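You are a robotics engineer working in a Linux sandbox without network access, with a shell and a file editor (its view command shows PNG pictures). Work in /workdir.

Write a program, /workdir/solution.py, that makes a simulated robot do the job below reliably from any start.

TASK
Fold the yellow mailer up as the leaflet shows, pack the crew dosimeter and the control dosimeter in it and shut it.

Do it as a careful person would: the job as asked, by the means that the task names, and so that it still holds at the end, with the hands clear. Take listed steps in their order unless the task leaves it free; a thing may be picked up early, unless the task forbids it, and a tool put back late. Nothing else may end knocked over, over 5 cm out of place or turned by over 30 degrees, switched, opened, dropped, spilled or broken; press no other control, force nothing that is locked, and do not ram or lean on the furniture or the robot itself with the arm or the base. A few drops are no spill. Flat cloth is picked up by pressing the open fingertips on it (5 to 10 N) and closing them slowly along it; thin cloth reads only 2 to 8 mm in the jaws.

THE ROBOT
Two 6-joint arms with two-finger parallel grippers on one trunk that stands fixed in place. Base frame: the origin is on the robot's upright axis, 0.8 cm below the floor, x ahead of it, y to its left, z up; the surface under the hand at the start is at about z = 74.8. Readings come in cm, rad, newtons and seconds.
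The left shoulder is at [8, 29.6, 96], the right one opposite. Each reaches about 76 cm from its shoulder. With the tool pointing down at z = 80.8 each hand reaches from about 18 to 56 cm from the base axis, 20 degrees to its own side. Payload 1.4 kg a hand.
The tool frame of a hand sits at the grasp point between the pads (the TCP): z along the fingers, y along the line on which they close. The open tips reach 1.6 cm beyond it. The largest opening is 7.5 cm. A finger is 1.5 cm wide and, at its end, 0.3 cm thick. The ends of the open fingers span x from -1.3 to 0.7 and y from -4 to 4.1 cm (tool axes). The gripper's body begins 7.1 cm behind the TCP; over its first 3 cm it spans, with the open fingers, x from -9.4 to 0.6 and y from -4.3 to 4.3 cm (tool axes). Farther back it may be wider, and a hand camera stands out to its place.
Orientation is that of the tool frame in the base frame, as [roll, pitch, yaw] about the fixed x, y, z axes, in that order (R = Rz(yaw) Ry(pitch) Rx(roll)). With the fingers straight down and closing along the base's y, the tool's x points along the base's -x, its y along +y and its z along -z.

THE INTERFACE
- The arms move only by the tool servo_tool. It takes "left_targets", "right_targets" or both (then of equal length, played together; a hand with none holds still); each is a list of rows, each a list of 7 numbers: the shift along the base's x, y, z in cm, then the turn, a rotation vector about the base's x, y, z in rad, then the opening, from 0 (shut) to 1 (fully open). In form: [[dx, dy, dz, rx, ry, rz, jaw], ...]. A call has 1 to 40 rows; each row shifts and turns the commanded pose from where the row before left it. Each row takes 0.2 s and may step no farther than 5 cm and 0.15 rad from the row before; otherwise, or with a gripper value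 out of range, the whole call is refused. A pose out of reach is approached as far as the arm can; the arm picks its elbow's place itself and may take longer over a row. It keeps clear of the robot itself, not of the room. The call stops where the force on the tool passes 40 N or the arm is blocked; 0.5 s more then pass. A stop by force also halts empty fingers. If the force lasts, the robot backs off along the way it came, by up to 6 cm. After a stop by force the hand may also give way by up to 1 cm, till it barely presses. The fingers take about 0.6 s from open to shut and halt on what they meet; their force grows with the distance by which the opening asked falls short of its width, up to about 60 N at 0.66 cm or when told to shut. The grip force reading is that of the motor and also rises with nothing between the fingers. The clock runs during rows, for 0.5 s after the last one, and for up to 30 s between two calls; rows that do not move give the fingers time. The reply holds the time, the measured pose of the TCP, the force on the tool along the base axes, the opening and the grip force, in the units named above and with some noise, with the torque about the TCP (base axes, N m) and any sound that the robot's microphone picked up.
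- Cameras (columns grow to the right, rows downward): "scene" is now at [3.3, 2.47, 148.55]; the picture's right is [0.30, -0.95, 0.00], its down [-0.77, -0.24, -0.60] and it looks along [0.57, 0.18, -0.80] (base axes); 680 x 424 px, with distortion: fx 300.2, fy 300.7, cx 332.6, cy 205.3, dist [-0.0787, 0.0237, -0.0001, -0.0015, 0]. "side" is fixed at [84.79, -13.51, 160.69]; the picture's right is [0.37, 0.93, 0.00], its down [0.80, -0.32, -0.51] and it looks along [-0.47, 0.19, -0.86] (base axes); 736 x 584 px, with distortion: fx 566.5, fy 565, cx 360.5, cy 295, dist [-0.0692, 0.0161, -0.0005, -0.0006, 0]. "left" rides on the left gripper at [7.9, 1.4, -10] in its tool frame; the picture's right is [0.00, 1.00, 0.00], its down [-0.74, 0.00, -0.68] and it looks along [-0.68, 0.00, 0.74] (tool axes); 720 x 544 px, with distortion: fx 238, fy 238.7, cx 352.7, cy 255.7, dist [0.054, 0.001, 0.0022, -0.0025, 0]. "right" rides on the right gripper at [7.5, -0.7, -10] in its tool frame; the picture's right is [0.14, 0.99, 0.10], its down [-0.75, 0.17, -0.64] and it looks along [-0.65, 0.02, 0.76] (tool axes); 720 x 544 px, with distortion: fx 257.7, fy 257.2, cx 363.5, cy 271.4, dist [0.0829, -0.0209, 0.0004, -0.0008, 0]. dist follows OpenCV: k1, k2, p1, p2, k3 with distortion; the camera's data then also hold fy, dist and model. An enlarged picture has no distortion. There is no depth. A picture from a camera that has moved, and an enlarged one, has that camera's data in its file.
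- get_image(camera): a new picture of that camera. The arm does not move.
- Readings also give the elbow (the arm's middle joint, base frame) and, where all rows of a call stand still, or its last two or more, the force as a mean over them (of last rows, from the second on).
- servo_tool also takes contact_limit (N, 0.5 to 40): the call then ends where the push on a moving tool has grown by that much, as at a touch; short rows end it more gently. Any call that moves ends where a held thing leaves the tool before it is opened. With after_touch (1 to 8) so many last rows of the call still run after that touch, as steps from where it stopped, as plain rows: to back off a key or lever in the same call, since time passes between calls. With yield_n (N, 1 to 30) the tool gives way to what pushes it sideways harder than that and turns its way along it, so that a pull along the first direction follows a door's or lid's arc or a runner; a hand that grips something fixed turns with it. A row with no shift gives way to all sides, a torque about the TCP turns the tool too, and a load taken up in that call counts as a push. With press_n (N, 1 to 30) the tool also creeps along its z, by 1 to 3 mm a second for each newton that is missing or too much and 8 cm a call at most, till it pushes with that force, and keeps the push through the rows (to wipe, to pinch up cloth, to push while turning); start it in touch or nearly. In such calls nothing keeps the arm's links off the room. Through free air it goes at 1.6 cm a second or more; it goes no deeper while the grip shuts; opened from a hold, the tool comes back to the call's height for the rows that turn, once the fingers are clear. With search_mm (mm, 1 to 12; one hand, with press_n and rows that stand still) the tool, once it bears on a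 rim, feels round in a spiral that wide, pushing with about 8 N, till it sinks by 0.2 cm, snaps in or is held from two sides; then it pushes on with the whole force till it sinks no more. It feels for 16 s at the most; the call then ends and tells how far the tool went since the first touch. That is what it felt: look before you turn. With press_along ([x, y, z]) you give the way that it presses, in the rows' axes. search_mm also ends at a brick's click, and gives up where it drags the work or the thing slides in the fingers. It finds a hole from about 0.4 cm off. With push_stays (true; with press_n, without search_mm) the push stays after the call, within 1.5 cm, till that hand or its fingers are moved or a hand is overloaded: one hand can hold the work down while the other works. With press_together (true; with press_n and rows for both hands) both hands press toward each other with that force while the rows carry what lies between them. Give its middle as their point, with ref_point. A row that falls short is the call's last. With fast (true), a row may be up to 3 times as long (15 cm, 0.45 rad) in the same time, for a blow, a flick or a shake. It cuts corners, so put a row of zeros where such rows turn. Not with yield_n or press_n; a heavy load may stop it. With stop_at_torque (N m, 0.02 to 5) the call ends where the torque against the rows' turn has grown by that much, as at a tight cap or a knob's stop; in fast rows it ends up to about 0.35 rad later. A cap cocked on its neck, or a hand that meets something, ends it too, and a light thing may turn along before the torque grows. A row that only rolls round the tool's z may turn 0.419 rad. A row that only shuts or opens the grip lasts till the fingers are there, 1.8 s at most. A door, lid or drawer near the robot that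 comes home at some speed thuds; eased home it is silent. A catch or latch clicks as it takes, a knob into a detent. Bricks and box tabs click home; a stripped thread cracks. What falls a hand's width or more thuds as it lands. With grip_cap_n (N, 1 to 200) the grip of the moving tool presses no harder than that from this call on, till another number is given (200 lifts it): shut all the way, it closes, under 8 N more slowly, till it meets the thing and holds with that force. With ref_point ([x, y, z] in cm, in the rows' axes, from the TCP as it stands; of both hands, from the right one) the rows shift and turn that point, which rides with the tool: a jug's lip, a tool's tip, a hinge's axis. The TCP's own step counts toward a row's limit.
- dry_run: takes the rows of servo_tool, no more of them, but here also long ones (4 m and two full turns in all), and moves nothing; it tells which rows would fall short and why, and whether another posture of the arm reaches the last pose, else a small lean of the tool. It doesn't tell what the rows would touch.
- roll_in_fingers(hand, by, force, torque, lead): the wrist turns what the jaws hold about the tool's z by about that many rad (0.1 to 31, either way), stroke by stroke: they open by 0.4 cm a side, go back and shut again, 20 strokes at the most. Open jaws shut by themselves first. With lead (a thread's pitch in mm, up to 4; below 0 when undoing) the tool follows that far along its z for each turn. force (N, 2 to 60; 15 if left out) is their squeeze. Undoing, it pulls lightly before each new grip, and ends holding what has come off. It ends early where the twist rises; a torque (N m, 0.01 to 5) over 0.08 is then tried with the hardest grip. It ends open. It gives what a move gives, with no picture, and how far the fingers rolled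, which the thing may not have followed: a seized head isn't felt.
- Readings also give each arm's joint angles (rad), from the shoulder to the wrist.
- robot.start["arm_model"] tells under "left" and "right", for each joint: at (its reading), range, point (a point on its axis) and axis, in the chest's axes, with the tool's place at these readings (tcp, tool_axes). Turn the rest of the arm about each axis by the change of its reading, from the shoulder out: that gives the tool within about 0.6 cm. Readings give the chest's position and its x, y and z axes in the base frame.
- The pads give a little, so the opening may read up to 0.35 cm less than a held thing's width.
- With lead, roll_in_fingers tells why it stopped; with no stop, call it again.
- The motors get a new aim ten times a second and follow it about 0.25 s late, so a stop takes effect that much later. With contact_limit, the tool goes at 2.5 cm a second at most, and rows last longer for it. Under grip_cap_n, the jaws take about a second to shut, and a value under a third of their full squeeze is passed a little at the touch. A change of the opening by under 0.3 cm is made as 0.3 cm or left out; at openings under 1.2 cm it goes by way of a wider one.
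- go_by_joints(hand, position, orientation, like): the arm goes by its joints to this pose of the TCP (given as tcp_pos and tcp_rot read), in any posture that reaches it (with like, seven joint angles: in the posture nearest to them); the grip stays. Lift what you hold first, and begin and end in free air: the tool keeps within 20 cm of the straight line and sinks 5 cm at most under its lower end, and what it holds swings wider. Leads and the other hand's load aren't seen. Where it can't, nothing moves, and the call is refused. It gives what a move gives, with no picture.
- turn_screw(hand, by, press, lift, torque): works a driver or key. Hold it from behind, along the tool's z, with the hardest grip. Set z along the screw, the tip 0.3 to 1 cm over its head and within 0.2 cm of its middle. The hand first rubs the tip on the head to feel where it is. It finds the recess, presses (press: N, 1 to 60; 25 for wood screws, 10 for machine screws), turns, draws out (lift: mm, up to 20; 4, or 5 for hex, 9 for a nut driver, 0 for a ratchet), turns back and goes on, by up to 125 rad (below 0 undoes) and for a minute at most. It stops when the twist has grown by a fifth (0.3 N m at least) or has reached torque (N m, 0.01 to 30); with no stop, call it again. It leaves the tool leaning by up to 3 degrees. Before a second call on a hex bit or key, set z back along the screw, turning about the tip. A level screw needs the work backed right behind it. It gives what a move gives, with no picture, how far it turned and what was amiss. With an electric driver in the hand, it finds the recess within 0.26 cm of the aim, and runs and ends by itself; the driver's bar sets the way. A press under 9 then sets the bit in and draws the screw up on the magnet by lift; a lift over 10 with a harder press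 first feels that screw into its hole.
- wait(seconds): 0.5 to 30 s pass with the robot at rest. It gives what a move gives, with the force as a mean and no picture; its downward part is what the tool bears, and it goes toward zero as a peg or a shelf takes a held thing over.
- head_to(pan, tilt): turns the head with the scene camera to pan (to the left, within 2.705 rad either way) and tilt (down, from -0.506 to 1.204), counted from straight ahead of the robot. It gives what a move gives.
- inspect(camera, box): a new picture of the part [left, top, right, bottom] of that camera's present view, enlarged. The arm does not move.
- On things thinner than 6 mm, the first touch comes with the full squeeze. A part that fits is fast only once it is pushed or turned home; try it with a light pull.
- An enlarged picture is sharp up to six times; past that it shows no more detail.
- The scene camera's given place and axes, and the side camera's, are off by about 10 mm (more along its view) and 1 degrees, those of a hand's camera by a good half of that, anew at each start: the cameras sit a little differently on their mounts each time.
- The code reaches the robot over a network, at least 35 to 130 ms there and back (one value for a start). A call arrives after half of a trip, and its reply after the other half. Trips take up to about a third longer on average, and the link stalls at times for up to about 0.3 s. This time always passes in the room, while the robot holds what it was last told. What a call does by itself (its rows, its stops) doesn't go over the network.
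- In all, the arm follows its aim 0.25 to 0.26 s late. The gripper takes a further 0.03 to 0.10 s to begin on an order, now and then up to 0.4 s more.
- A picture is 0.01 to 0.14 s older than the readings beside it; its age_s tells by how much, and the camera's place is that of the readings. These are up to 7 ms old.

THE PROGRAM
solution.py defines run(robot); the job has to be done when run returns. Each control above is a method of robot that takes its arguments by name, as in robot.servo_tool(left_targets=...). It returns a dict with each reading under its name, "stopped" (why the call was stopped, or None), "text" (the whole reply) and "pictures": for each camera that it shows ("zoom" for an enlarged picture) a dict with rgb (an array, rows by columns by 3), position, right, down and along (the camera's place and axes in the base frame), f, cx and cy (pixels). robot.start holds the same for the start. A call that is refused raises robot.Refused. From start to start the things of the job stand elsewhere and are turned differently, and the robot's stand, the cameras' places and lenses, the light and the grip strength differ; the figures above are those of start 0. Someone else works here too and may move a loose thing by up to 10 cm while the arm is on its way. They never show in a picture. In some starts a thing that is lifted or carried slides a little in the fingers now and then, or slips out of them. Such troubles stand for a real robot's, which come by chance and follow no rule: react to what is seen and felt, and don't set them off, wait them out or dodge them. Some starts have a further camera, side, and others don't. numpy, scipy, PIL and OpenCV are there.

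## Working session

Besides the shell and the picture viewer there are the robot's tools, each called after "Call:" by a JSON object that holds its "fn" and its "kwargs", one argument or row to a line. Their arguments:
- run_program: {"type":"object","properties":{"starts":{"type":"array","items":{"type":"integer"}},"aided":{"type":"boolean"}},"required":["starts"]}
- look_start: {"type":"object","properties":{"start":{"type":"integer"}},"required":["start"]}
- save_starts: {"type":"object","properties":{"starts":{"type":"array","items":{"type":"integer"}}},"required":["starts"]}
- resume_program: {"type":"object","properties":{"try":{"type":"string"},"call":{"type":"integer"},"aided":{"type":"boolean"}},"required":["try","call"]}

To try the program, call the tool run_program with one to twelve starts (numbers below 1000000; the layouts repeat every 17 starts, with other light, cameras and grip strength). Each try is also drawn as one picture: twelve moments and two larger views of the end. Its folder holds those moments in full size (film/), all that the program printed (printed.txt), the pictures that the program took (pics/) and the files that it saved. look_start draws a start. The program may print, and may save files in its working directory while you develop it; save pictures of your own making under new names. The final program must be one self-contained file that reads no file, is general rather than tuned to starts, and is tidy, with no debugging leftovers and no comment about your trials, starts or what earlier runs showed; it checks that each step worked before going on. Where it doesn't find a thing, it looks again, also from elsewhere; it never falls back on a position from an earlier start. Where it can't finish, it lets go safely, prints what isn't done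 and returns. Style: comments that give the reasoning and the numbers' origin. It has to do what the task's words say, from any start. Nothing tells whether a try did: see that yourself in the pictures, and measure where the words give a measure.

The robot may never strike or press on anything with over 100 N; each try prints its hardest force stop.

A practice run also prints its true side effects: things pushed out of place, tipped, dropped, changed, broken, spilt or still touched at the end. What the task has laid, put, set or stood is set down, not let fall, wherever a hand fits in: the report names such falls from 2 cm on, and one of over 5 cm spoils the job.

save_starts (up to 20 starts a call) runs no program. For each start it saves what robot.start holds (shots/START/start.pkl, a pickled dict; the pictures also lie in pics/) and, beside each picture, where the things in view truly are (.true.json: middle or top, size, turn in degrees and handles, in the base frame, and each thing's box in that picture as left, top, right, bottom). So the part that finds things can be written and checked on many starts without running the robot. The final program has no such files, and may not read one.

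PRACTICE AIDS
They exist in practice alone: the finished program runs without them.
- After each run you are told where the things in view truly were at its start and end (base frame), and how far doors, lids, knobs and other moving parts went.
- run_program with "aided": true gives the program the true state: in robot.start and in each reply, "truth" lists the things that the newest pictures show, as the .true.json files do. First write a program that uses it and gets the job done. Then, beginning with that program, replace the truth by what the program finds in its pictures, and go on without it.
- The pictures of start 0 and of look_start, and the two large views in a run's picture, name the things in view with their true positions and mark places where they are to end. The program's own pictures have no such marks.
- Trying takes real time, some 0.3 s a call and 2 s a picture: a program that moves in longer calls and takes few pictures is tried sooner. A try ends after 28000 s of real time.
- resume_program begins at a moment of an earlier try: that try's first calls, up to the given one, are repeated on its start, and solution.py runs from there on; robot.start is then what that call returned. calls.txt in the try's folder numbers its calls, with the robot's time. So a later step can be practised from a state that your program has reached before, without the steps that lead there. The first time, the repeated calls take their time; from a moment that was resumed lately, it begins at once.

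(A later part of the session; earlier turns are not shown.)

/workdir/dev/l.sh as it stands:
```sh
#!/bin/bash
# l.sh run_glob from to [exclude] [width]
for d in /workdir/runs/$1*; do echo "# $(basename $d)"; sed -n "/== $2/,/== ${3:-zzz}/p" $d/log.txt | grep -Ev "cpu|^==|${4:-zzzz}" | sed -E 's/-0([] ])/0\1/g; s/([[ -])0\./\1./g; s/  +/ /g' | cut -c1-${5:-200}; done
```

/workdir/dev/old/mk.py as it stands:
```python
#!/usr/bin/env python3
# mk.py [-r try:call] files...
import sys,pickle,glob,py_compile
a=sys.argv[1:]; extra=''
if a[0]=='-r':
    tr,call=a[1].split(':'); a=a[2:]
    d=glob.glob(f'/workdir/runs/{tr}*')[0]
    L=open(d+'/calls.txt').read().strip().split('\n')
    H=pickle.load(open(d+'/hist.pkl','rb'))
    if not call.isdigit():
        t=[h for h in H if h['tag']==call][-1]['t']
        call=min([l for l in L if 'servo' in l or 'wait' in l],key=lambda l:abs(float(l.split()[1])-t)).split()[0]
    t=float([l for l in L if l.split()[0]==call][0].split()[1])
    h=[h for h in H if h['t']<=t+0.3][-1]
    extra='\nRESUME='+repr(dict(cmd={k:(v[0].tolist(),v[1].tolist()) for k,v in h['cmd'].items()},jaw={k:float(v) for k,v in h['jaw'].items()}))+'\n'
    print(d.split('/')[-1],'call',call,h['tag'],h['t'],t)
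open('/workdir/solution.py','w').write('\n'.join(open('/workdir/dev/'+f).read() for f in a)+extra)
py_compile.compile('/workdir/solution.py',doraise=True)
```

Call:
{"fn": "run_program", "kwargs": {
  "starts": [17,18,21,25],
  "aided": true
}}

```text
start 17: the program ran to its end; ended at 486 s after 236 calls; force stops 0; side effects: none; picture: runs/054_start17/film.png
truly, at the start (base frame, cm): yellow mailer middle [38.9, 10.6, 74.9], turned -24.0 degrees; crew dosimeter middle [29.8, 34.0, 75.7], turned -125.0 degrees; yellow mailer inside top [39.1, 11.0, 75.0], turned -24.0 degrees; control dosimeter middle [36.5, -17.2, 75.7], turned 42.0 degrees; yellow mailer front wall middle [35.5, 3.0, 74.9], turned to 0.0 degrees (shut 90.0, open 0.0); yellow mailer left front ear middle [24.8, 7.9, 74.9], turned to -0.0 degrees (shut 90.0, open 0.0); yellow mailer left back ear middle [31.5, 22.9, 74.9], turned to 0.0 degrees (shut 90.0, open 0.0); yellow mailer left lid wing middle [36.2, 30.3, 74.9], turned to 0.0 degrees (shut 90.0, open 0.0); yellow mailer left outer wall middle [28.0, 15.5, 74.9], turned to -0.0 degrees (shut 90.0, open 0.0); yellow mailer left wall top middle [25.5, 16.6, 74.9], turned to 0.0 degrees (shut 90.0, open 0.0); yellow mailer right front ear middle [46.3, -1.7, 74.9], turned to -0.0 degrees (shut 90.0, open 0.0); yellow mailer left inner wall middle [23.1, 17.7, 74.9], turned to 0.0 degrees (shut 90.0, open 0.0); yellow mailer back wall middle [42.3, 18.3, 74.9], turned to -0.0 degrees (shut 90.0, open 0.0); yellow mailer lid middle [45.7, 25.8, 74.9], turned to -0.0 degrees (shut 90.0, open 0.0); yellow mailer right outer wall middle [49.8, 5.8, 74.9], turned to 0.0 degrees (shut 90.0, open 0.0); yellow mailer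 tuck flap middle [48.9, 33.1, 74.9], turned to -0.0 degrees (shut 90.0, open 0.0)
truly, at the end (base frame, cm): yellow mailer middle [43.3, -13.5, 74.9], turned -84.0 degrees; crew dosimeter middle [40.4, 4.1, 75.7], turned -178.0 degrees; yellow mailer inside top [43.7, -13.5, 75.0], turned -84.0 degrees; control dosimeter middle [57.4, -21.6, 75.7], turned 29.0 degrees; yellow mailer right front ear middle [39.4, -23.2, 78.2], turned to 89.4 degrees (shut 90.0, open 0.0); yellow mailer right wall top middle [44.5, -26.0, 78.9], turned to 53.2 degrees (shut 90.0, open 0.0); yellow mailer right inner wall middle [44.3, -24.0, 80.6], turned to 40.4 degrees (shut 90.0, open 0.0); yellow mailer right outer wall middle [44.4, -24.5, 76.8], turned to 50.1 degrees (shut 90.0, open 0.0); yellow mailer right lid wing middle [50.1, -23.3, 85.8], turned to 0.7 degrees (shut 90.0, open 0.0); yellow mailer right back ear middle [47.7, -22.3, 77.4], turned to 89.3 degrees (shut 90.0, open 0.0); yellow mailer front wall middle [36.2, -14.2, 77.0], turned to 60.2 degrees (shut 90.0, open 0.0); yellow mailer tuck flap middle [48.4, -13.0, 93.5], turned to 3.5 degrees (shut 90.0, open 0.0); yellow mailer lid middle [49.1, -12.9, 85.6], turned to 8.2 degrees (shut 90.0, open 0.0); yellow mailer back wall middle [49.3, -12.9, 77.3], turned to 85.8 degrees (shut 90.0, open 0.0); yellow mailer left front ear middle [37.6, -4.9, 78.2], turned to 91.4 degrees (shut 90.0, open 0.0); yellow mailer left inner wall middle [42.1, -2.1, 80.3], turned to 35.6 degrees (shut 90.0, open 0.0)
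truly, parts that move: yellow mailer front wall turns from 90 (shut) to 0 (open) degrees: 0 at the start, -0.3 to 120 on the way, 60.2 at the end; yellow mailer left front ear turns from 90 (shut) to 0 (open) degrees: -0 at the start, -0 to 162 on the way, 91.4 at the end; yellow mailer left back ear turns from 90 (shut) to 0 (open) degrees: 0 at the start, -10.3 to 155.6 on the way, 89.4 at the end; yellow mailer left lid wing turns from 90 (shut) to 0 (open) degrees: 0 at the start, 0 to 0.4 on the way, 0.4 at the end; yellow mailer left outer wall turns from 90 (shut) to 0 (open) degrees: -0 at the start, -0 to 90.4 on the way, 39.8 at the end; yellow mailer left wall top turns from 90 (shut) to 0 (open) degrees: 0 at the start, 0 to 100.7 on the way, 58.4 at the end; yellow mailer right front ear turns from 90 (shut) to 0 (open) degrees: -0 at the start, -0 to 159.4 on the way, 89.4 at the end; yellow mailer left inner wall turns from 90 (shut) to 0 (open) degrees: 0 at the start, 0 to 61.8 on the way, 35.6 at the end
FAILED pack_both() the mailer does not look as it should [43.3 -13.5 74.9] -84/0 F=60 B=86 lid=8 tuck=4 lfe=91 lI=36 rfe=89 rbe=89 rO=50 rT=53 rI=40

start 18: the program ran to its end; ended at 131 s after 88 calls; force stops 1, the hardest at 40 N; side effects: the hand isn't clear of cm box; picture: runs/054_start18/film.png
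truly, at the start (base frame, cm): yellow mailer middle [34.0, 6.8, 74.6], turned 158.0 degrees; crew dosimeter middle [48.6, 28.5, 75.5], turned -20.0 degrees; yellow mailer inside top [33.8, 6.4, 74.7], turned 158.0 degrees; control dosimeter middle [38.6, -32.6, 75.5], turned -73.0 degrees; yellow mailer lid middle [27.6, -9.3, 74.6], turned to -0.0 degrees (shut 90.0, open 0.0); yellow mailer left lid wing middle [36.0, -12.9, 74.6], turned to 0.0 degrees (shut 90.0, open 0.0); yellow mailer front wall middle [37.1, 14.8, 74.6], turned to 0.0 degrees (shut 90.0, open 0.0); yellow mailer right front ear middle [27.6, 18.5, 74.6], turned to -0.0 degrees (shut 90.0, open 0.0); yellow mailer tuck flap middle [24.5, -17.0, 74.6], turned to -0.0 degrees (shut 90.0, open 0.0); yellow mailer back wall middle [30.7, -1.3, 74.6], turned to -0.0 degrees (shut 90.0, open 0.0); yellow mailer left back ear middle [40.3, -5.0, 74.6], turned to 0.0 degrees (shut 90.0, open 0.0); yellow mailer right lid wing middle [19.0, -6.2, 74.6], turned to 0.0 degrees (shut 90.0, open 0.0); yellow mailer right outer wall middle [24.1, 10.7, 74.6], turned to -0.0 degrees (shut 90.0, open 0.0); yellow mailer left front ear middle [46.6, 10.9, 74.6], turned to -0.0 degrees (shut 90.0, open 0.0); yellow mailer right wall top middle [21.3, 11.8, 74.6], turned to -0.0 degrees (shut 90.0, open 0.0); yellow mailer right back ear middle [21.3, 2.6, 74.6], turned to 0.0 degrees (shut 90.0, open 0.0)
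truly, at the end (base frame, cm): yellow mailer middle [34.6, 4.2, 74.7], turned 174.0 degrees; crew dosimeter middle [55.0, 28.6, 75.5], turned -20.0 degrees; yellow mailer inside top [34.6, 3.8, 74.8], turned 174.0 degrees; control dosimeter middle [38.9, -46.9, 75.5], turned -95.0 degrees; yellow mailer tuck flap middle [32.0, -21.1, 75.8], turned to 0.1 degrees (shut 90.0, open 0.0); yellow mailer front wall middle [35.5, 12.8, 74.7], turned to 0.0 degrees (shut 90.0, open 0.0); yellow mailer back wall middle [33.7, -4.4, 74.7], turned to -0.0 degrees (shut 90.0, open 0.0); yellow mailer left outer wall middle [45.2, 3.1, 74.7], turned to 0.0 degrees (shut 90.0, open 0.0); yellow mailer right outer wall middle [24.0, 5.3, 74.7], turned to 0.0 degrees (shut 90.0, open 0.0); yellow mailer lid middle [32.8, -13.0, 75.1], turned to 4.5 degrees (shut 90.0, open 0.0); yellow mailer left front ear middle [45.7, 11.6, 74.7], turned to 0.0 degrees (shut 90.0, open 0.0); yellow mailer right front ear middle [25.3, 13.8, 74.7], turned to 0.0 degrees (shut 90.0, open 0.0); yellow mailer left wall top middle [48.2, 2.8, 74.7], turned to -0.0 degrees (shut 90.0, open 0.0); yellow mailer right wall top middle [21.1, 5.6, 74.7], turned to -0.0 degrees (shut 90.0, open 0.0); yellow mailer left lid wing middle [41.9, -14.2, 75.1], turned to 0.0 degrees (shut 90.0, open 0.0); yellow mailer left back ear middle [43.9, -5.4, 74.7], turned to 0.0 degrees (shut 90.0, open 0.0)
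truly, parts that move: yellow mailer lid turns from 90 (shut) to 0 (open) degrees: -0 at the start, -0 to 25.3 on the way, 4.5 at the end; yellow mailer left lid wing turns from 90 (shut) to 0 (open) degrees: 0 at the start, 0 to 0 on the way, 0 at the end; yellow mailer front wall turns from 90 (shut) to 0 (open) degrees: 0 at the start, 0 to 0 on the way, 0 at the end; yellow mailer right front ear turns from 90 (shut) to 0 (open) degrees: -0 at the start, -0 to -0 on the way, 0 at the end; yellow mailer tuck flap turns from 90 (shut) to 0 (open) degrees: -0 at the start, -0 to 7.5 on the way, 0.1 at the end; yellow mailer back wall turns from 90 (shut) to 0 (open) degrees: -0 at the start, -0 to -0 on the way, -0 at the end; yellow mailer left back ear turns from 90 (shut) to 0 (open) degrees: 0 at the start, 0 to 0 on the way, 0 at the end; yellow mailer right lid wing turns from 90 (shut) to 0 (open) degrees: 0 at the start, 0 to 0 on the way, 0 at the end
FAILED raise_back() a move fell short (stopped in row 6 (right hand): the force on the tool passed its limit at 40 N (the readings are from after the stop); the commanded pose is now the measured one) [34.6 4.2 74.7] 174/0 lid=4

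start 21: the program ran to its end; ended at 113 s after 83 calls; force stops 1, the hardest at 40 N; side effects: the hand isn't clear of cm box; picture: runs/054_start21/film.png
truly, at the start (base frame, cm): yellow mailer middle [34.5, 8.2, 73.1], turned 167.0 degrees; crew dosimeter middle [39.2, 33.5, 74.0], turned 178.0 degrees; yellow mailer inside top [34.4, 7.7, 73.2], turned 167.0 degrees; control dosimeter middle [24.7, -35.6, 74.0], turned 143.0 degrees; yellow mailer front wall middle [36.6, 17.1, 73.1], turned to 0.0 degrees (shut 90.0, open 0.0); yellow mailer right front ear middle [26.5, 19.3, 73.1], turned to -0.0 degrees (shut 90.0, open 0.0); yellow mailer left front ear middle [46.6, 14.6, 73.1], turned to -0.0 degrees (shut 90.0, open 0.0); yellow mailer lid middle [30.3, -9.6, 73.1], turned to 0.0 degrees (shut 90.0, open 0.0); yellow mailer right lid wing middle [21.3, -7.8, 73.1], turned to 0.0 degrees (shut 90.0, open 0.0); yellow mailer tuck flap middle [28.3, -18.1, 73.1], turned to -0.0 degrees (shut 90.0, open 0.0); yellow mailer right outer wall middle [24.1, 10.6, 73.1], turned to -0.0 degrees (shut 90.0, open 0.0); yellow mailer back wall middle [32.4, -0.8, 73.1], turned to -0.0 degrees (shut 90.0, open 0.0); yellow mailer right back ear middle [22.3, 1.8, 73.1], turned to 0.0 degrees (shut 90.0, open 0.0); yellow mailer left lid wing middle [39.1, -12.0, 73.1], turned to 0.0 degrees (shut 90.0, open 0.0); yellow mailer right wall top middle [21.1, 11.3, 73.1], turned to -0.0 degrees (shut 90.0, open 0.0); yellow mailer left outer wall middle [44.8, 5.7, 73.1], turned to 0.0 degrees (shut 90.0, open 0.0)
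truly, at the end (base frame, cm): yellow mailer middle [35.2, 5.5, 73.2], turned 178.0 degrees; crew dosimeter middle [39.3, 41.1, 74.0], turned -172.0 degrees; yellow mailer inside top [35.2, 5.0, 73.3], turned 178.0 degrees; control dosimeter middle [24.7, -35.6, 74.0], turned 143.0 degrees; yellow mailer tuck flap middle [34.4, -21.5, 74.3], turned to 0.1 degrees (shut 90.0, open 0.0); yellow mailer front wall middle [35.5, 14.6, 73.2], turned to 0.0 degrees (shut 90.0, open 0.0); yellow mailer right outer wall middle [24.5, 5.8, 73.2], turned to 0.0 degrees (shut 90.0, open 0.0); yellow mailer back wall middle [34.9, -3.7, 73.2], turned to -0.0 degrees (shut 90.0, open 0.0); yellow mailer left outer wall middle [45.9, 5.2, 73.2], turned to 0.0 degrees (shut 90.0, open 0.0); yellow mailer lid middle [34.6, -12.8, 73.6], turned to 4.3 degrees (shut 90.0, open 0.0); yellow mailer right front ear middle [25.1, 14.8, 73.2], turned to 0.0 degrees (shut 90.0, open 0.0); yellow mailer left front ear middle [45.8, 14.2, 73.2], turned to 0.0 degrees (shut 90.0, open 0.0); yellow mailer right wall top middle [21.5, 5.9, 73.2], turned to -0.0 degrees (shut 90.0, open 0.0); yellow mailer left lid wing middle [43.7, -13.3, 73.6], turned to 0.0 degrees (shut 90.0, open 0.0); yellow mailer left wall top middle [48.9, 5.1, 73.2], turned to -0.0 degrees (shut 90.0, open 0.0); yellow mailer right back ear middle [24.6, -3.2, 73.2], turned to 0.0 degrees (shut 90.0, open 0.0)
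truly, parts that move: yellow mailer front wall turns from 90 (shut) to 0 (open) degrees: 0 at the start, 0 to 0 on the way, 0 at the end; yellow mailer right front ear turns from 90 (shut) to 0 (open) degrees: -0 at the start, -0 to -0 on the way, 0 at the end; yellow mailer left front ear turns from 90 (shut) to 0 (open) degrees: -0 at the start, -0 to -0 on the way, 0 at the end; yellow mailer lid turns from 90 (shut) to 0 (open) degrees: 0 at the start, 0 to 25.1 on the way, 4.3 at the end; yellow mailer right lid wing turns from 90 (shut) to 0 (open) degrees: 0 at the start, 0 to 0 on the way, 0 at the end; yellow mailer tuck flap turns from 90 (shut) to 0 (open) degrees: -0 at the start, -0 to 7.8 on the way, 0.1 at the end; yellow mailer right outer wall turns from 90 (shut) to 0 (open) degrees: -0 at the start, -0 to -0 on the way, 0 at the end; yellow mailer back wall turns from 90 (shut) to 0 (open) degrees: -0 at the start, -0 to -0 on the way, -0 at the end
FAILED raise_back() a move fell short (stopped in row 6 (right hand): the force on the tool passed its limit at 40 N (the readings are from after the stop); the commanded pose is now the measured one) [35.2 5.5 73.2] 178/0 lid=4

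start 25: the program ran to its end; ended at 355 s after 172 calls; force stops 0; side effects: cm box front is still touched; picture: runs/054_start25/film.png
truly, at the start (base frame, cm): yellow mailer middle [42.3, 14.4, 74.8], turned -100.0 degrees; crew dosimeter middle [57.0, 46.3, 75.5], turned 93.0 degrees; yellow mailer inside top [42.7, 14.3, 74.9], turned -100.0 degrees; control dosimeter middle [71.0, -13.6, 75.5], turned -82.0 degrees; yellow mailer left front ear middle [35.5, 26.8, 74.8], turned to -0.0 degrees (shut 90.0, open 0.0); yellow mailer left inner wall middle [45.3, 31.7, 74.8], turned to 0.0 degrees (shut 90.0, open 0.0); yellow mailer left wall top middle [44.8, 28.7, 74.8], turned to 0.0 degrees (shut 90.0, open 0.0); yellow mailer left outer wall middle [44.3, 25.6, 74.8], turned to 0.0 degrees (shut 90.0, open 0.0); yellow mailer front wall middle [33.5, 15.9, 74.8], turned to 0.0 degrees (shut 90.0, open 0.0); yellow mailer right inner wall middle [39.2, -2.9, 74.8], turned to 0.0 degrees (shut 90.0, open 0.0)
truly, at the end (base frame, cm): yellow mailer middle [41.8, -1.7, 74.8], turned -92.0 degrees; crew dosimeter middle [57.0, 46.3, 75.5], turned 93.0 degrees; yellow mailer inside top [42.2, -1.7, 74.9], turned -92.0 degrees; control dosimeter middle [71.0, -13.6, 75.5], turned -82.0 degrees; yellow mailer right front ear middle [38.0, -9.7, 77.5], turned to 94.2 degrees (shut 90.0, open 0.0); yellow mailer front wall middle [35.6, -1.4, 77.6], turned to 89.1 degrees (shut 90.0, open 0.0); yellow mailer right outer wall middle [41.3, -13.1, 74.8], turned to 0.2 degrees (shut 90.0, open 0.0); yellow mailer right back ear middle [45.1, -10.6, 77.7], turned to 80.0 degrees (shut 90.0, open 0.0); yellow mailer right wall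 top middle [41.2, -16.2, 74.8], turned to -0.1 degrees (shut 90.0, open 0.0); yellow mailer right inner wall middle [41.1, -19.2, 74.8], turned to 0.0 degrees (shut 90.0, open 0.0); yellow mailer back wall middle [48.1, -1.9, 77.6], turned to 85.0 degrees (shut 90.0, open 0.0); yellow mailer right lid wing middle [47.7, -11.8, 86.7], turned to 0.1 degrees (shut 90.0, open 0.0); yellow mailer left front ear middle [38.6, 6.7, 77.5], turned to 92.3 degrees (shut 90.0, open 0.0); yellow mailer lid middle [48.1, -1.9, 86.4], turned to 7.8 degrees (shut 90.0, open 0.0); yellow mailer left back ear middle [45.8, 6.9, 77.7], turned to 82.2 degrees (shut 90.0, open 0.0); yellow mailer left outer wall middle [42.2, 9.0, 76.7], turned to 42.0 degrees (shut 90.0, open 0.0)
truly, parts that move: yellow mailer left front ear turns from 90 (shut) to 0 (open) degrees: -0 at the start, -0 to 163.3 on the way, 92.3 at the end; yellow mailer left inner wall turns from 90 (shut) to 0 (open) degrees: 0 at the start, 0 to 7.3 on the way, 1.4 at the end; yellow mailer left wall top turns from 90 (shut) to 0 (open) degrees: 0 at the start, 0 to 7.9 on the way, 1.3 at the end; yellow mailer left outer wall turns from 90 (shut) to 0 (open) degrees: 0 at the start, -2.1 to 80.1 on the way, 42 at the end; yellow mailer front wall turns from 90 (shut) to 0 (open) degrees: 0 at the start, 0 to 113.6 on the way, 89.1 at the end; yellow mailer right inner wall turns from 90 (shut) to 0 (open) degrees: 0 at the start, 0 to 0.1 on the way, 0 at the end; yellow mailer left back ear turns from 90 (shut) to 0 (open) degrees: 0 at the start, -10.6 to 138.2 on the way, 82.2 at the end; yellow mailer right outer wall turns from 90 (shut) to 0 (open) degrees: 0 at the start, 0 to 0.6 on the way, 0.2 at the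 end
FAILED roll_side(-1) a place is out of the left hand's reach [41.8 -1.7 74.8] -92/0 F=89 B=85 lid=8 lfe=92 lbe=82 lO=42 rfe=94 rbe=80
```

```bash
cd /workdir; dev/l.sh 054_start17 'raise_side(-1' pack_both "take_front|pinch|let_go|nudge:[46]" 230 | sed -E 's/ (lid|tuck|[lr]fe)=-?[0-9]+//g'; for k in 18 21; do grep -E "cal |start_lid:9|raise_back:[89]" runs/054_start$k/log.txt | cut -c1-140; done; tail -4 runs/054_start25/log.txt | cut -c1-220
```

```text
# 054_start17
324 raise_side:5 r e[-.4 -.1 -1.1] F[1 0 -1] g0.19 l e[.2 .1 .3] F[0 1 1] :: [39.8 .2 76.6] -90/15 F=75 B=81 lO=2 rbe=93
326 raise_side:6 l e[.1 .6 -.2] F[-1 2 -1] :: [39.9 -.1 76.5] -90/14 F=76 B=81 lbe=93 lO=2 rbe=93
327 raise_side:7 r e[-.0 -.3 -.1] F[-1 -2 8] g0.19 l e[.3 .4 -.2] F[0 0 -1] :: [39.9 -.2 74.9] -91/0 F=90 lbe=93 lO=12 lT=8 lI=7 rbe=93
334 raise_side:8 l e[.1 .2 -.1] F[0 0 0] :: [40.0 -.2 74.9] -91/0 F=90 lbe=93 lO=79 lT=6 lI=5 rbe=93
336 raise_side:9 l e[.1 -.2 .1] F[-1 0 0] :: [40.0 -.2 74.9] -91/0 F=90 B=81 lO=42 rbe=93
342 nudge:5 l e[-.0 -.0 .3] F[0 0 1] :: [40.1 -.2 74.9] -91/0 F=89 lbe=93 lO=42 rbe=93
 LOOK raise_side:11 [246 253] [39.3 -.7 74.9] -91/0 F=88 B=85 lbe=95 lO=40 lT=7 rbe=96 TRUE [40.1 -.1 74.9] -91/0 F=89 B=86 lbe=93 lO=42 rbe=93
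350 roll_side:11 l e[.3 -.0 .3] F[-1 1 2] :: [40.1 -.1 74.9] -91/0 F=89 lbe=93 lO=42 rbe=93
352 roll_side:12 l e[.0 .3 -.2] F[2 1 -1] :: [40.1 -.1 74.9] -91/0 F=89 lbe=93 lO=89 lT=3 lI=2 rbe=93
354 roll_side:13 l e[.0 -.2 .2] F[0 0 1] g5.53 :: [40.1 -.1 74.9] -91/0 F=89 B=86 lbe=93 lO=90 lT=70 lI=13 rbe=93
356 roll_side:14 l e[.3 -.0 .4] F[-1 -1 2] g2.6 :: [40.2 -.2 74.9] -91/0 F=89 B=88 lbe=91 lO=89 lT=101 lI=39 rbe=93
357 roll_side:15 l e[.2 -.1 .2] F[0 1 0] g1.67 :: [40.1 -.2 74.9] -91/0 F=89 B=88 lbe=90 lO=89 lT=101 lI=56 rbe=92
360 roll_side:18 l e[.3 -.3 .3] F[0 0 0] g1.35 :: [40.1 -.2 74.9] -91/0 F=89 B=88 lbe=90 lO=89 lT=101 lI=62 rbe=92
362 roll_side:19 l e[.1 -.3 .1] F[0 0 8] g1.36 :: [40.1 -.2 74.9] -91/0 F=89 B=88 lbe=90 lO=89 lT=101 lI=62 rbe=92
367 roll_side:21 l e[-.1 -.2 -.0] F[-2 -2 0] :: [40.2 .0 75.0] -91/1 F=89 B=87 lbe=89 lI=36 rbe=92
 LOOK roll_side:22 [215 263] [39.5 -.6 74.9] -92/0 F=88 B=86 lbe=95 lO=50 lT=90 lI=90 rbe=96 TRUE [40.2 .0 75.0] -91/1 F=89 B=87 lbe=89 lI=36 rbe=92
396 raise_side:5 l e[-.4 .4 -.8] F[0 0 -1] g0.18 r e[.5 .1 -.2] F[0 -1 2] :: [39.6 4.3 76.8] -89/17 F=74 B=81 lbe=89 lO=50 lT=58 lI=36 rO=2
398 raise_side:6 r e[.5 -.2 -.3] F[0 -2 0] :: [39.7 4.7 76.8] -89/16 F=75 B=81 lbe=89 lO=50 lT=58 lI=36 rbe=92 rO=3
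399 raise_side:7 l e[-.1 .6 -.1] F[-1 3 6] g0.19 r e[.4 -.2 -.5] F[0 -1 -1] :: [39.7 4.7 74.9] -88/0 F=90 B=81 lbe=89 lO=50 lT=58 lI=36 rbe=92 rO=12 rT=8 rI=7
406 raise_side:8 r e[.2 -.1 -.5] F[1 -1 0] :: [39.7 4.8 74.9] -88/0 F=90 lbe=89 lO=50 lT=58 lI=36 rbe=92 rO=78 rT=6 rI=5
408 raise_side:9 r e[.1 .3 -.3] F[-2 1 1] :: [39.7 4.7 74.9] -88/0 F=90 B=81 lbe=89 lO=50 lT=58 lI=36 rO=41
414 nudge:5 r e[.2 .3 -.0] F[0 0 0] :: [39.7 4.7 74.9] -88/0 F=90 B=87 lbe=89 lO=50 lT=58 lI=36 rbe=92 rO=41
 LOOK raise_side:11 [204 211] [38.9 4.3 74.9] -89/0 F=89 B=88 lbe=95 lO=50 lT=90 lI=90 rbe=96 rO=40 rT=5 TRUE [39.7 4.7 74.9] -88/0 F=90 B=87 lbe=89 lO=50 lT=58 lI=36 rbe=92 rO=41
422 roll_side:11 r e[.2 .2 .0] F[0 0 -1] :: [39.7 4.7 74.9] -88/0 F=90 lbe=89 lO=50 lT=58 lI=36 rbe=92 rO=41
424 roll_side:12 r e[-.0 -.1 -.6] F[0 -1 0] :: [39.7 4.7 74.9] -88/0 F=90 lbe=89 lO=50 lT=58 lI=36 rbe=92 rO=89 rT=3 rI=2
426 roll_side:13 r e[.1 .4 -.0] F[1 1 1] g5.49 :: [39.8 4.7 74.9] -88/0 F=90 lbe=89 lO=50 lT=58 lI=36 rbe=92 rO=89 rT=74 rI=12
428 roll_side:14 r e[.3 .4 .2] F[-1 -1 1] g2.86 :: [39.8 4.7 74.9] -88/0 F=90 lbe=89 lO=50 lT=58 lI=36 rbe=90 rO=89 rT=100 rI=38
429 roll_side:15 r e[.2 .3 -.0] F[0 0 0] g1.88 :: [39.8 4.7 74.9] -88/0 F=90 lbe=89 lO=50 lT=58 lI=36 rbe=90 rO=89 rT=100 rI=53
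431 roll_side:18 r e[.3 .5 .1] F[0 -2 0] g1.31 :: [39.8 4.7 74.9] -88/0 F=90 lbe=89 lO=50 lT=58 lI=36 rbe=90 rO=89 rT=95 rI=70
434 roll_side:19 r e[.1 .5 -.1] F[0 -1 7] g1.31 :: [39.8 4.7 74.9] -88/0 F=90 lbe=89 lO=50 lT=58 lI=36 rbe=90 rO=89 rT=95 rI=70
439 roll_side:21 r e[.1 .2 -.3] F[-1 0 0] :: [39.8 4.7 74.9] -88/0 F=90 B=86 lbe=89 lO=50 lT=58 lI=36 rO=51 rI=40
 LOOK roll_side:22 [146 262] [39.1 1.0 74.9] -89/0 F=89 B=87 lbe=95 lO=50 lT=90 lI=90 rbe=96 rO=92 rT=90 rI=90 TRUE [39.8 4.7 74.9] -88/0 F=90 B=86 lbe=89 lO=50 lT=58 lI=36 rO=51 rI=4
   cal -1 [0.18 0.13 0.10 0.17 0.19 0.19 0.15 0.14 0.30] off [0.3 0.2 -0.4 -0.3 2.7 -0.9] mount [0.7 -0.4 -0.6 -0.1 0.1 0.4]
   cal 1 [0.19 0.13 0.07 0.16 0.23 0.20 0.15 0.14 0.31] off [1.3 0.7 -1.1 -1.2 2.4 -1.2] mount [0.4 0.0 -0.1 0.3 0.1 -0.4]
   cal err [-0.06 0.23 -0.24 1.00 0.26 0.21] H 5.57 head [-0.7 0.9 0.7 0.3 -0.6 0.9]
114 start_lid:9 r e[-0.1 -0.4 -0.0] F[-1 -6 4] :: [34.6 4.2 74.7] 174/0 
129 raise_back:8 r e[0.0 0.0 -0.1] F[1 0 0] g2.97 :: [34.6 4.2 74.6] 174/0 lid=4
131 raise_back:9 r e[0.5 -1.2 0.2] F[1 -0 0] g2.97 stops so far: 1, the hardest at 40 N stopped in row 6 (right hand): the force on the tool
   cal -1 [0.12 0.16 0.20 0.25 0.16 0.14 0.12 0.05 0.22] off [1.2 0.1 -0.5 -1.1 -0.9 -0.8] mount [-0.4 -0.1 0.4 -0.1 -0.3 0.3]
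   cal 1 [0.14 0.15 0.06 0.28 0.22 0.16 0.09 0.13 0.31] off [-0.8 0.3 -0.3 1.8 2.6 -2.4] mount [0.6 -0.6 -0.5 0.1 0.1 -0.5]
   cal err [-0.41 -0.92 -0.06 -1.53 0.28 0.15] H 5.73 head [-0.6 -0.0 -0.5 0.1 0.4 -0.3]
97 start_lid:9 r e[-0.1 -0.5 -0.0] F[-0 -7 2] :: [35.3 5.5 73.2] 178/0 
111 raise_back:8 r e[-0.0 0.1 0.0] F[-0 -0 1] g3.0 :: [35.2 5.5 73.1] 178/0 lid=4
113 raise_back:9 r e[0.6 -0.9 0.0] F[1 0 0] g3.0 stops so far: 1, the hardest at 40 N stopped in row 6 (right hand): the force on the tool p
== roll_side(-1)
   IK! roll_side:11 -1 -1
355 roll_side:11 l e[-10.4 57.5 10.4] F[0 0 0] :: [41.8 -1.7 74.8] -92/0 F=89 B=85 lid=8 lfe=92 lbe=82 lO=42 rfe=94 rbe=80
FAILED a place is out of the left hand's reach
```

```bash
cd /workdir; for r in 043_start2 043_start4 044_start4 045_start4 046_start4 047_start4; do echo $r; grep -E " I [0-9]+|squeez|seat|eased|pinch" runs/$r/log.txt | sed -E 's/\| [lr] e\[[^]]*\]//; s/:: \[[^]]*\] [^ ]*//; s/ (lid|tuck|l[A-Za-z]+)=-?[0-9]+//g; s/  +/ /g' | cut -c1-130 | grep "rT" | head -9; done
```

```text
043_start2
043_start4
044_start4
045_start4
046_start4
047_start4
```

```bash
cd /workdir/dev && ls -la && cat steps.txt && cat mk.py
```

```text
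total 200
drwxr-xr-x 3 agent agent  4096 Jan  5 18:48 .
drwxr-xr-x 8 agent agent  4096 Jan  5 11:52 ..
-rw-r--r-- 1 agent agent  2083 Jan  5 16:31 aid.py
-rw-r--r-- 1 agent agent  4028 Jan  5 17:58 an_f.py
-rw-r--r-- 1 agent agent  1842 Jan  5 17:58 an_g.py
-rw-r--r-- 1 agent agent  1724 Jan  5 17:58 an_k.py
-rw-r--r-- 1 agent agent  4603 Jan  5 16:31 base.py
-rw-r--r-- 1 agent agent  2643 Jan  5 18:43 col.py
-rw-r--r-- 1 agent agent  7832 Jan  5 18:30 core.py
-rw-r--r-- 1 agent agent  5692 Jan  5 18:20 eyes.py
-rw-r--r-- 1 agent agent   366 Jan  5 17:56 geo.py
-rw-r--r-- 1 agent agent  4929 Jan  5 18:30 harness.py
-rw-r--r-- 1 agent agent 18245 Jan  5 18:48 job0.py
-rw-r--r-- 1 agent agent  7190 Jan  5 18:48 job1.py
-rw-r--r-- 1 agent agent  7031 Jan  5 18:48 job2.py
-rw-r--r-- 1 agent agent  1958 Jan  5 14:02 kin.py
-rwxr-xr-x 1 agent agent   271 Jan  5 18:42 l.sh
-rwxr-xr-x 1 agent agent   296 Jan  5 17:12 l2.sh
-rwxr-xr-x 1 agent agent   193 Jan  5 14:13 lg.sh
-rw-r--r-- 1 agent agent   398 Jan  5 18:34 lib.py
-rwxr-xr-x 1 agent agent   639 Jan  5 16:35 m.py
-rwxr-xr-x 1 agent agent  1255 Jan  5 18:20 mk.py
-rw-r--r-- 1 agent agent  1994 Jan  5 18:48 mock.py
-rw-r--r-- 1 agent agent  2283 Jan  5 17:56 model.py
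drwxr-xr-x 2 agent agent  4096 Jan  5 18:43 old
-rw-r--r-- 1 agent agent  3390 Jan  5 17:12 p1.py
-rw-r--r-- 1 agent agent  3899 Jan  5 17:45 p2.py
-rw-r--r-- 1 agent agent 16811 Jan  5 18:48 see.py
-rw-r--r-- 1 agent agent  3696 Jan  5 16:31 steps.py
-rw-r--r-- 1 agent agent   342 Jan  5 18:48 steps.txt
-rw-r--r-- 1 agent agent   957 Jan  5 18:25 t_dos.py
-rw-r--r-- 1 agent agent  1435 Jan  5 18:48 t_map.py
-rw-r--r-- 1 agent agent  1059 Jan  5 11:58 util.py
-rw-r--r-- 1 agent agent  1375 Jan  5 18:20 x_touch.py
survey() make_room() slide() start_lid() raise_back() fold_walls() turn_round()
take_front(-1) fold_ears(1) let_go(-1) take_front(1) fold_ears(-1) raise_side(-1) roll_side(-1) let_go(1)
take_front(-1+0) raise_side(1) roll_side(1) let_go(-1+0)
pack_both() take_lid(-1) fold_wing(1) let_go(-1-0) take_lid(1) fold_wing(-1) tip_lid(1) tuck_in(1)
#!/usr/bin/env python3
"""mk.py [-r RUN] [-x extra.py] step step ... | first..last"""
import sys,pickle,glob,py_compile,base64,zlib,os
D='/workdir/dev/'; a=sys.argv[1:]; run=None; more=[]
while a[0] in('-r','-x'):
    if a[0]=='-r': run=a[1]
    else: more.append(a[1])
    a=a[2:]
ALL=open(D+'steps.txt').read().split()
steps=[]
for x in a:
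    if '..' in x:
        i,j=[[k for k,s in enumerate(ALL) if s.startswith(n)][0] if n else None for n in x.split('..')]; steps+=ALL[i:None if j is None else j+1]
    else: steps.append(x)
extra=f'\nPLAN_STEPS={steps!r}\n'
if run:
    run,_,at=run.partition(':')
    d=glob.glob(f'/workdir/runs/{run}*')[0]; C=pickle.load(open(d+'/check.pkl','rb')); t,st=C[at or steps[0]]
    L=[l.split() for l in open(d+'/calls.txt').read().strip().split('\n') if 'wait' in l]
    call=min(L,key=lambda l:abs(float(l[1])-t)); print(os.path.basename(d),'call',call[0],call[1],t)
    extra+='RESUME='+repr(base64.b64encode(zlib.compress(pickle.dumps(st))))+'\n'
files=['core.py','see.py','eyes.py']+sorted(os.path.basename(f) for f in glob.glob(D+'job[0-8].py'))+['harness.py']+more
open('/workdir/solution.py','w').write('\n'.join(open(D+f).read() for f in files)+extra)
py_compile.compile('/workdir/solution.py',doraise=True)
```

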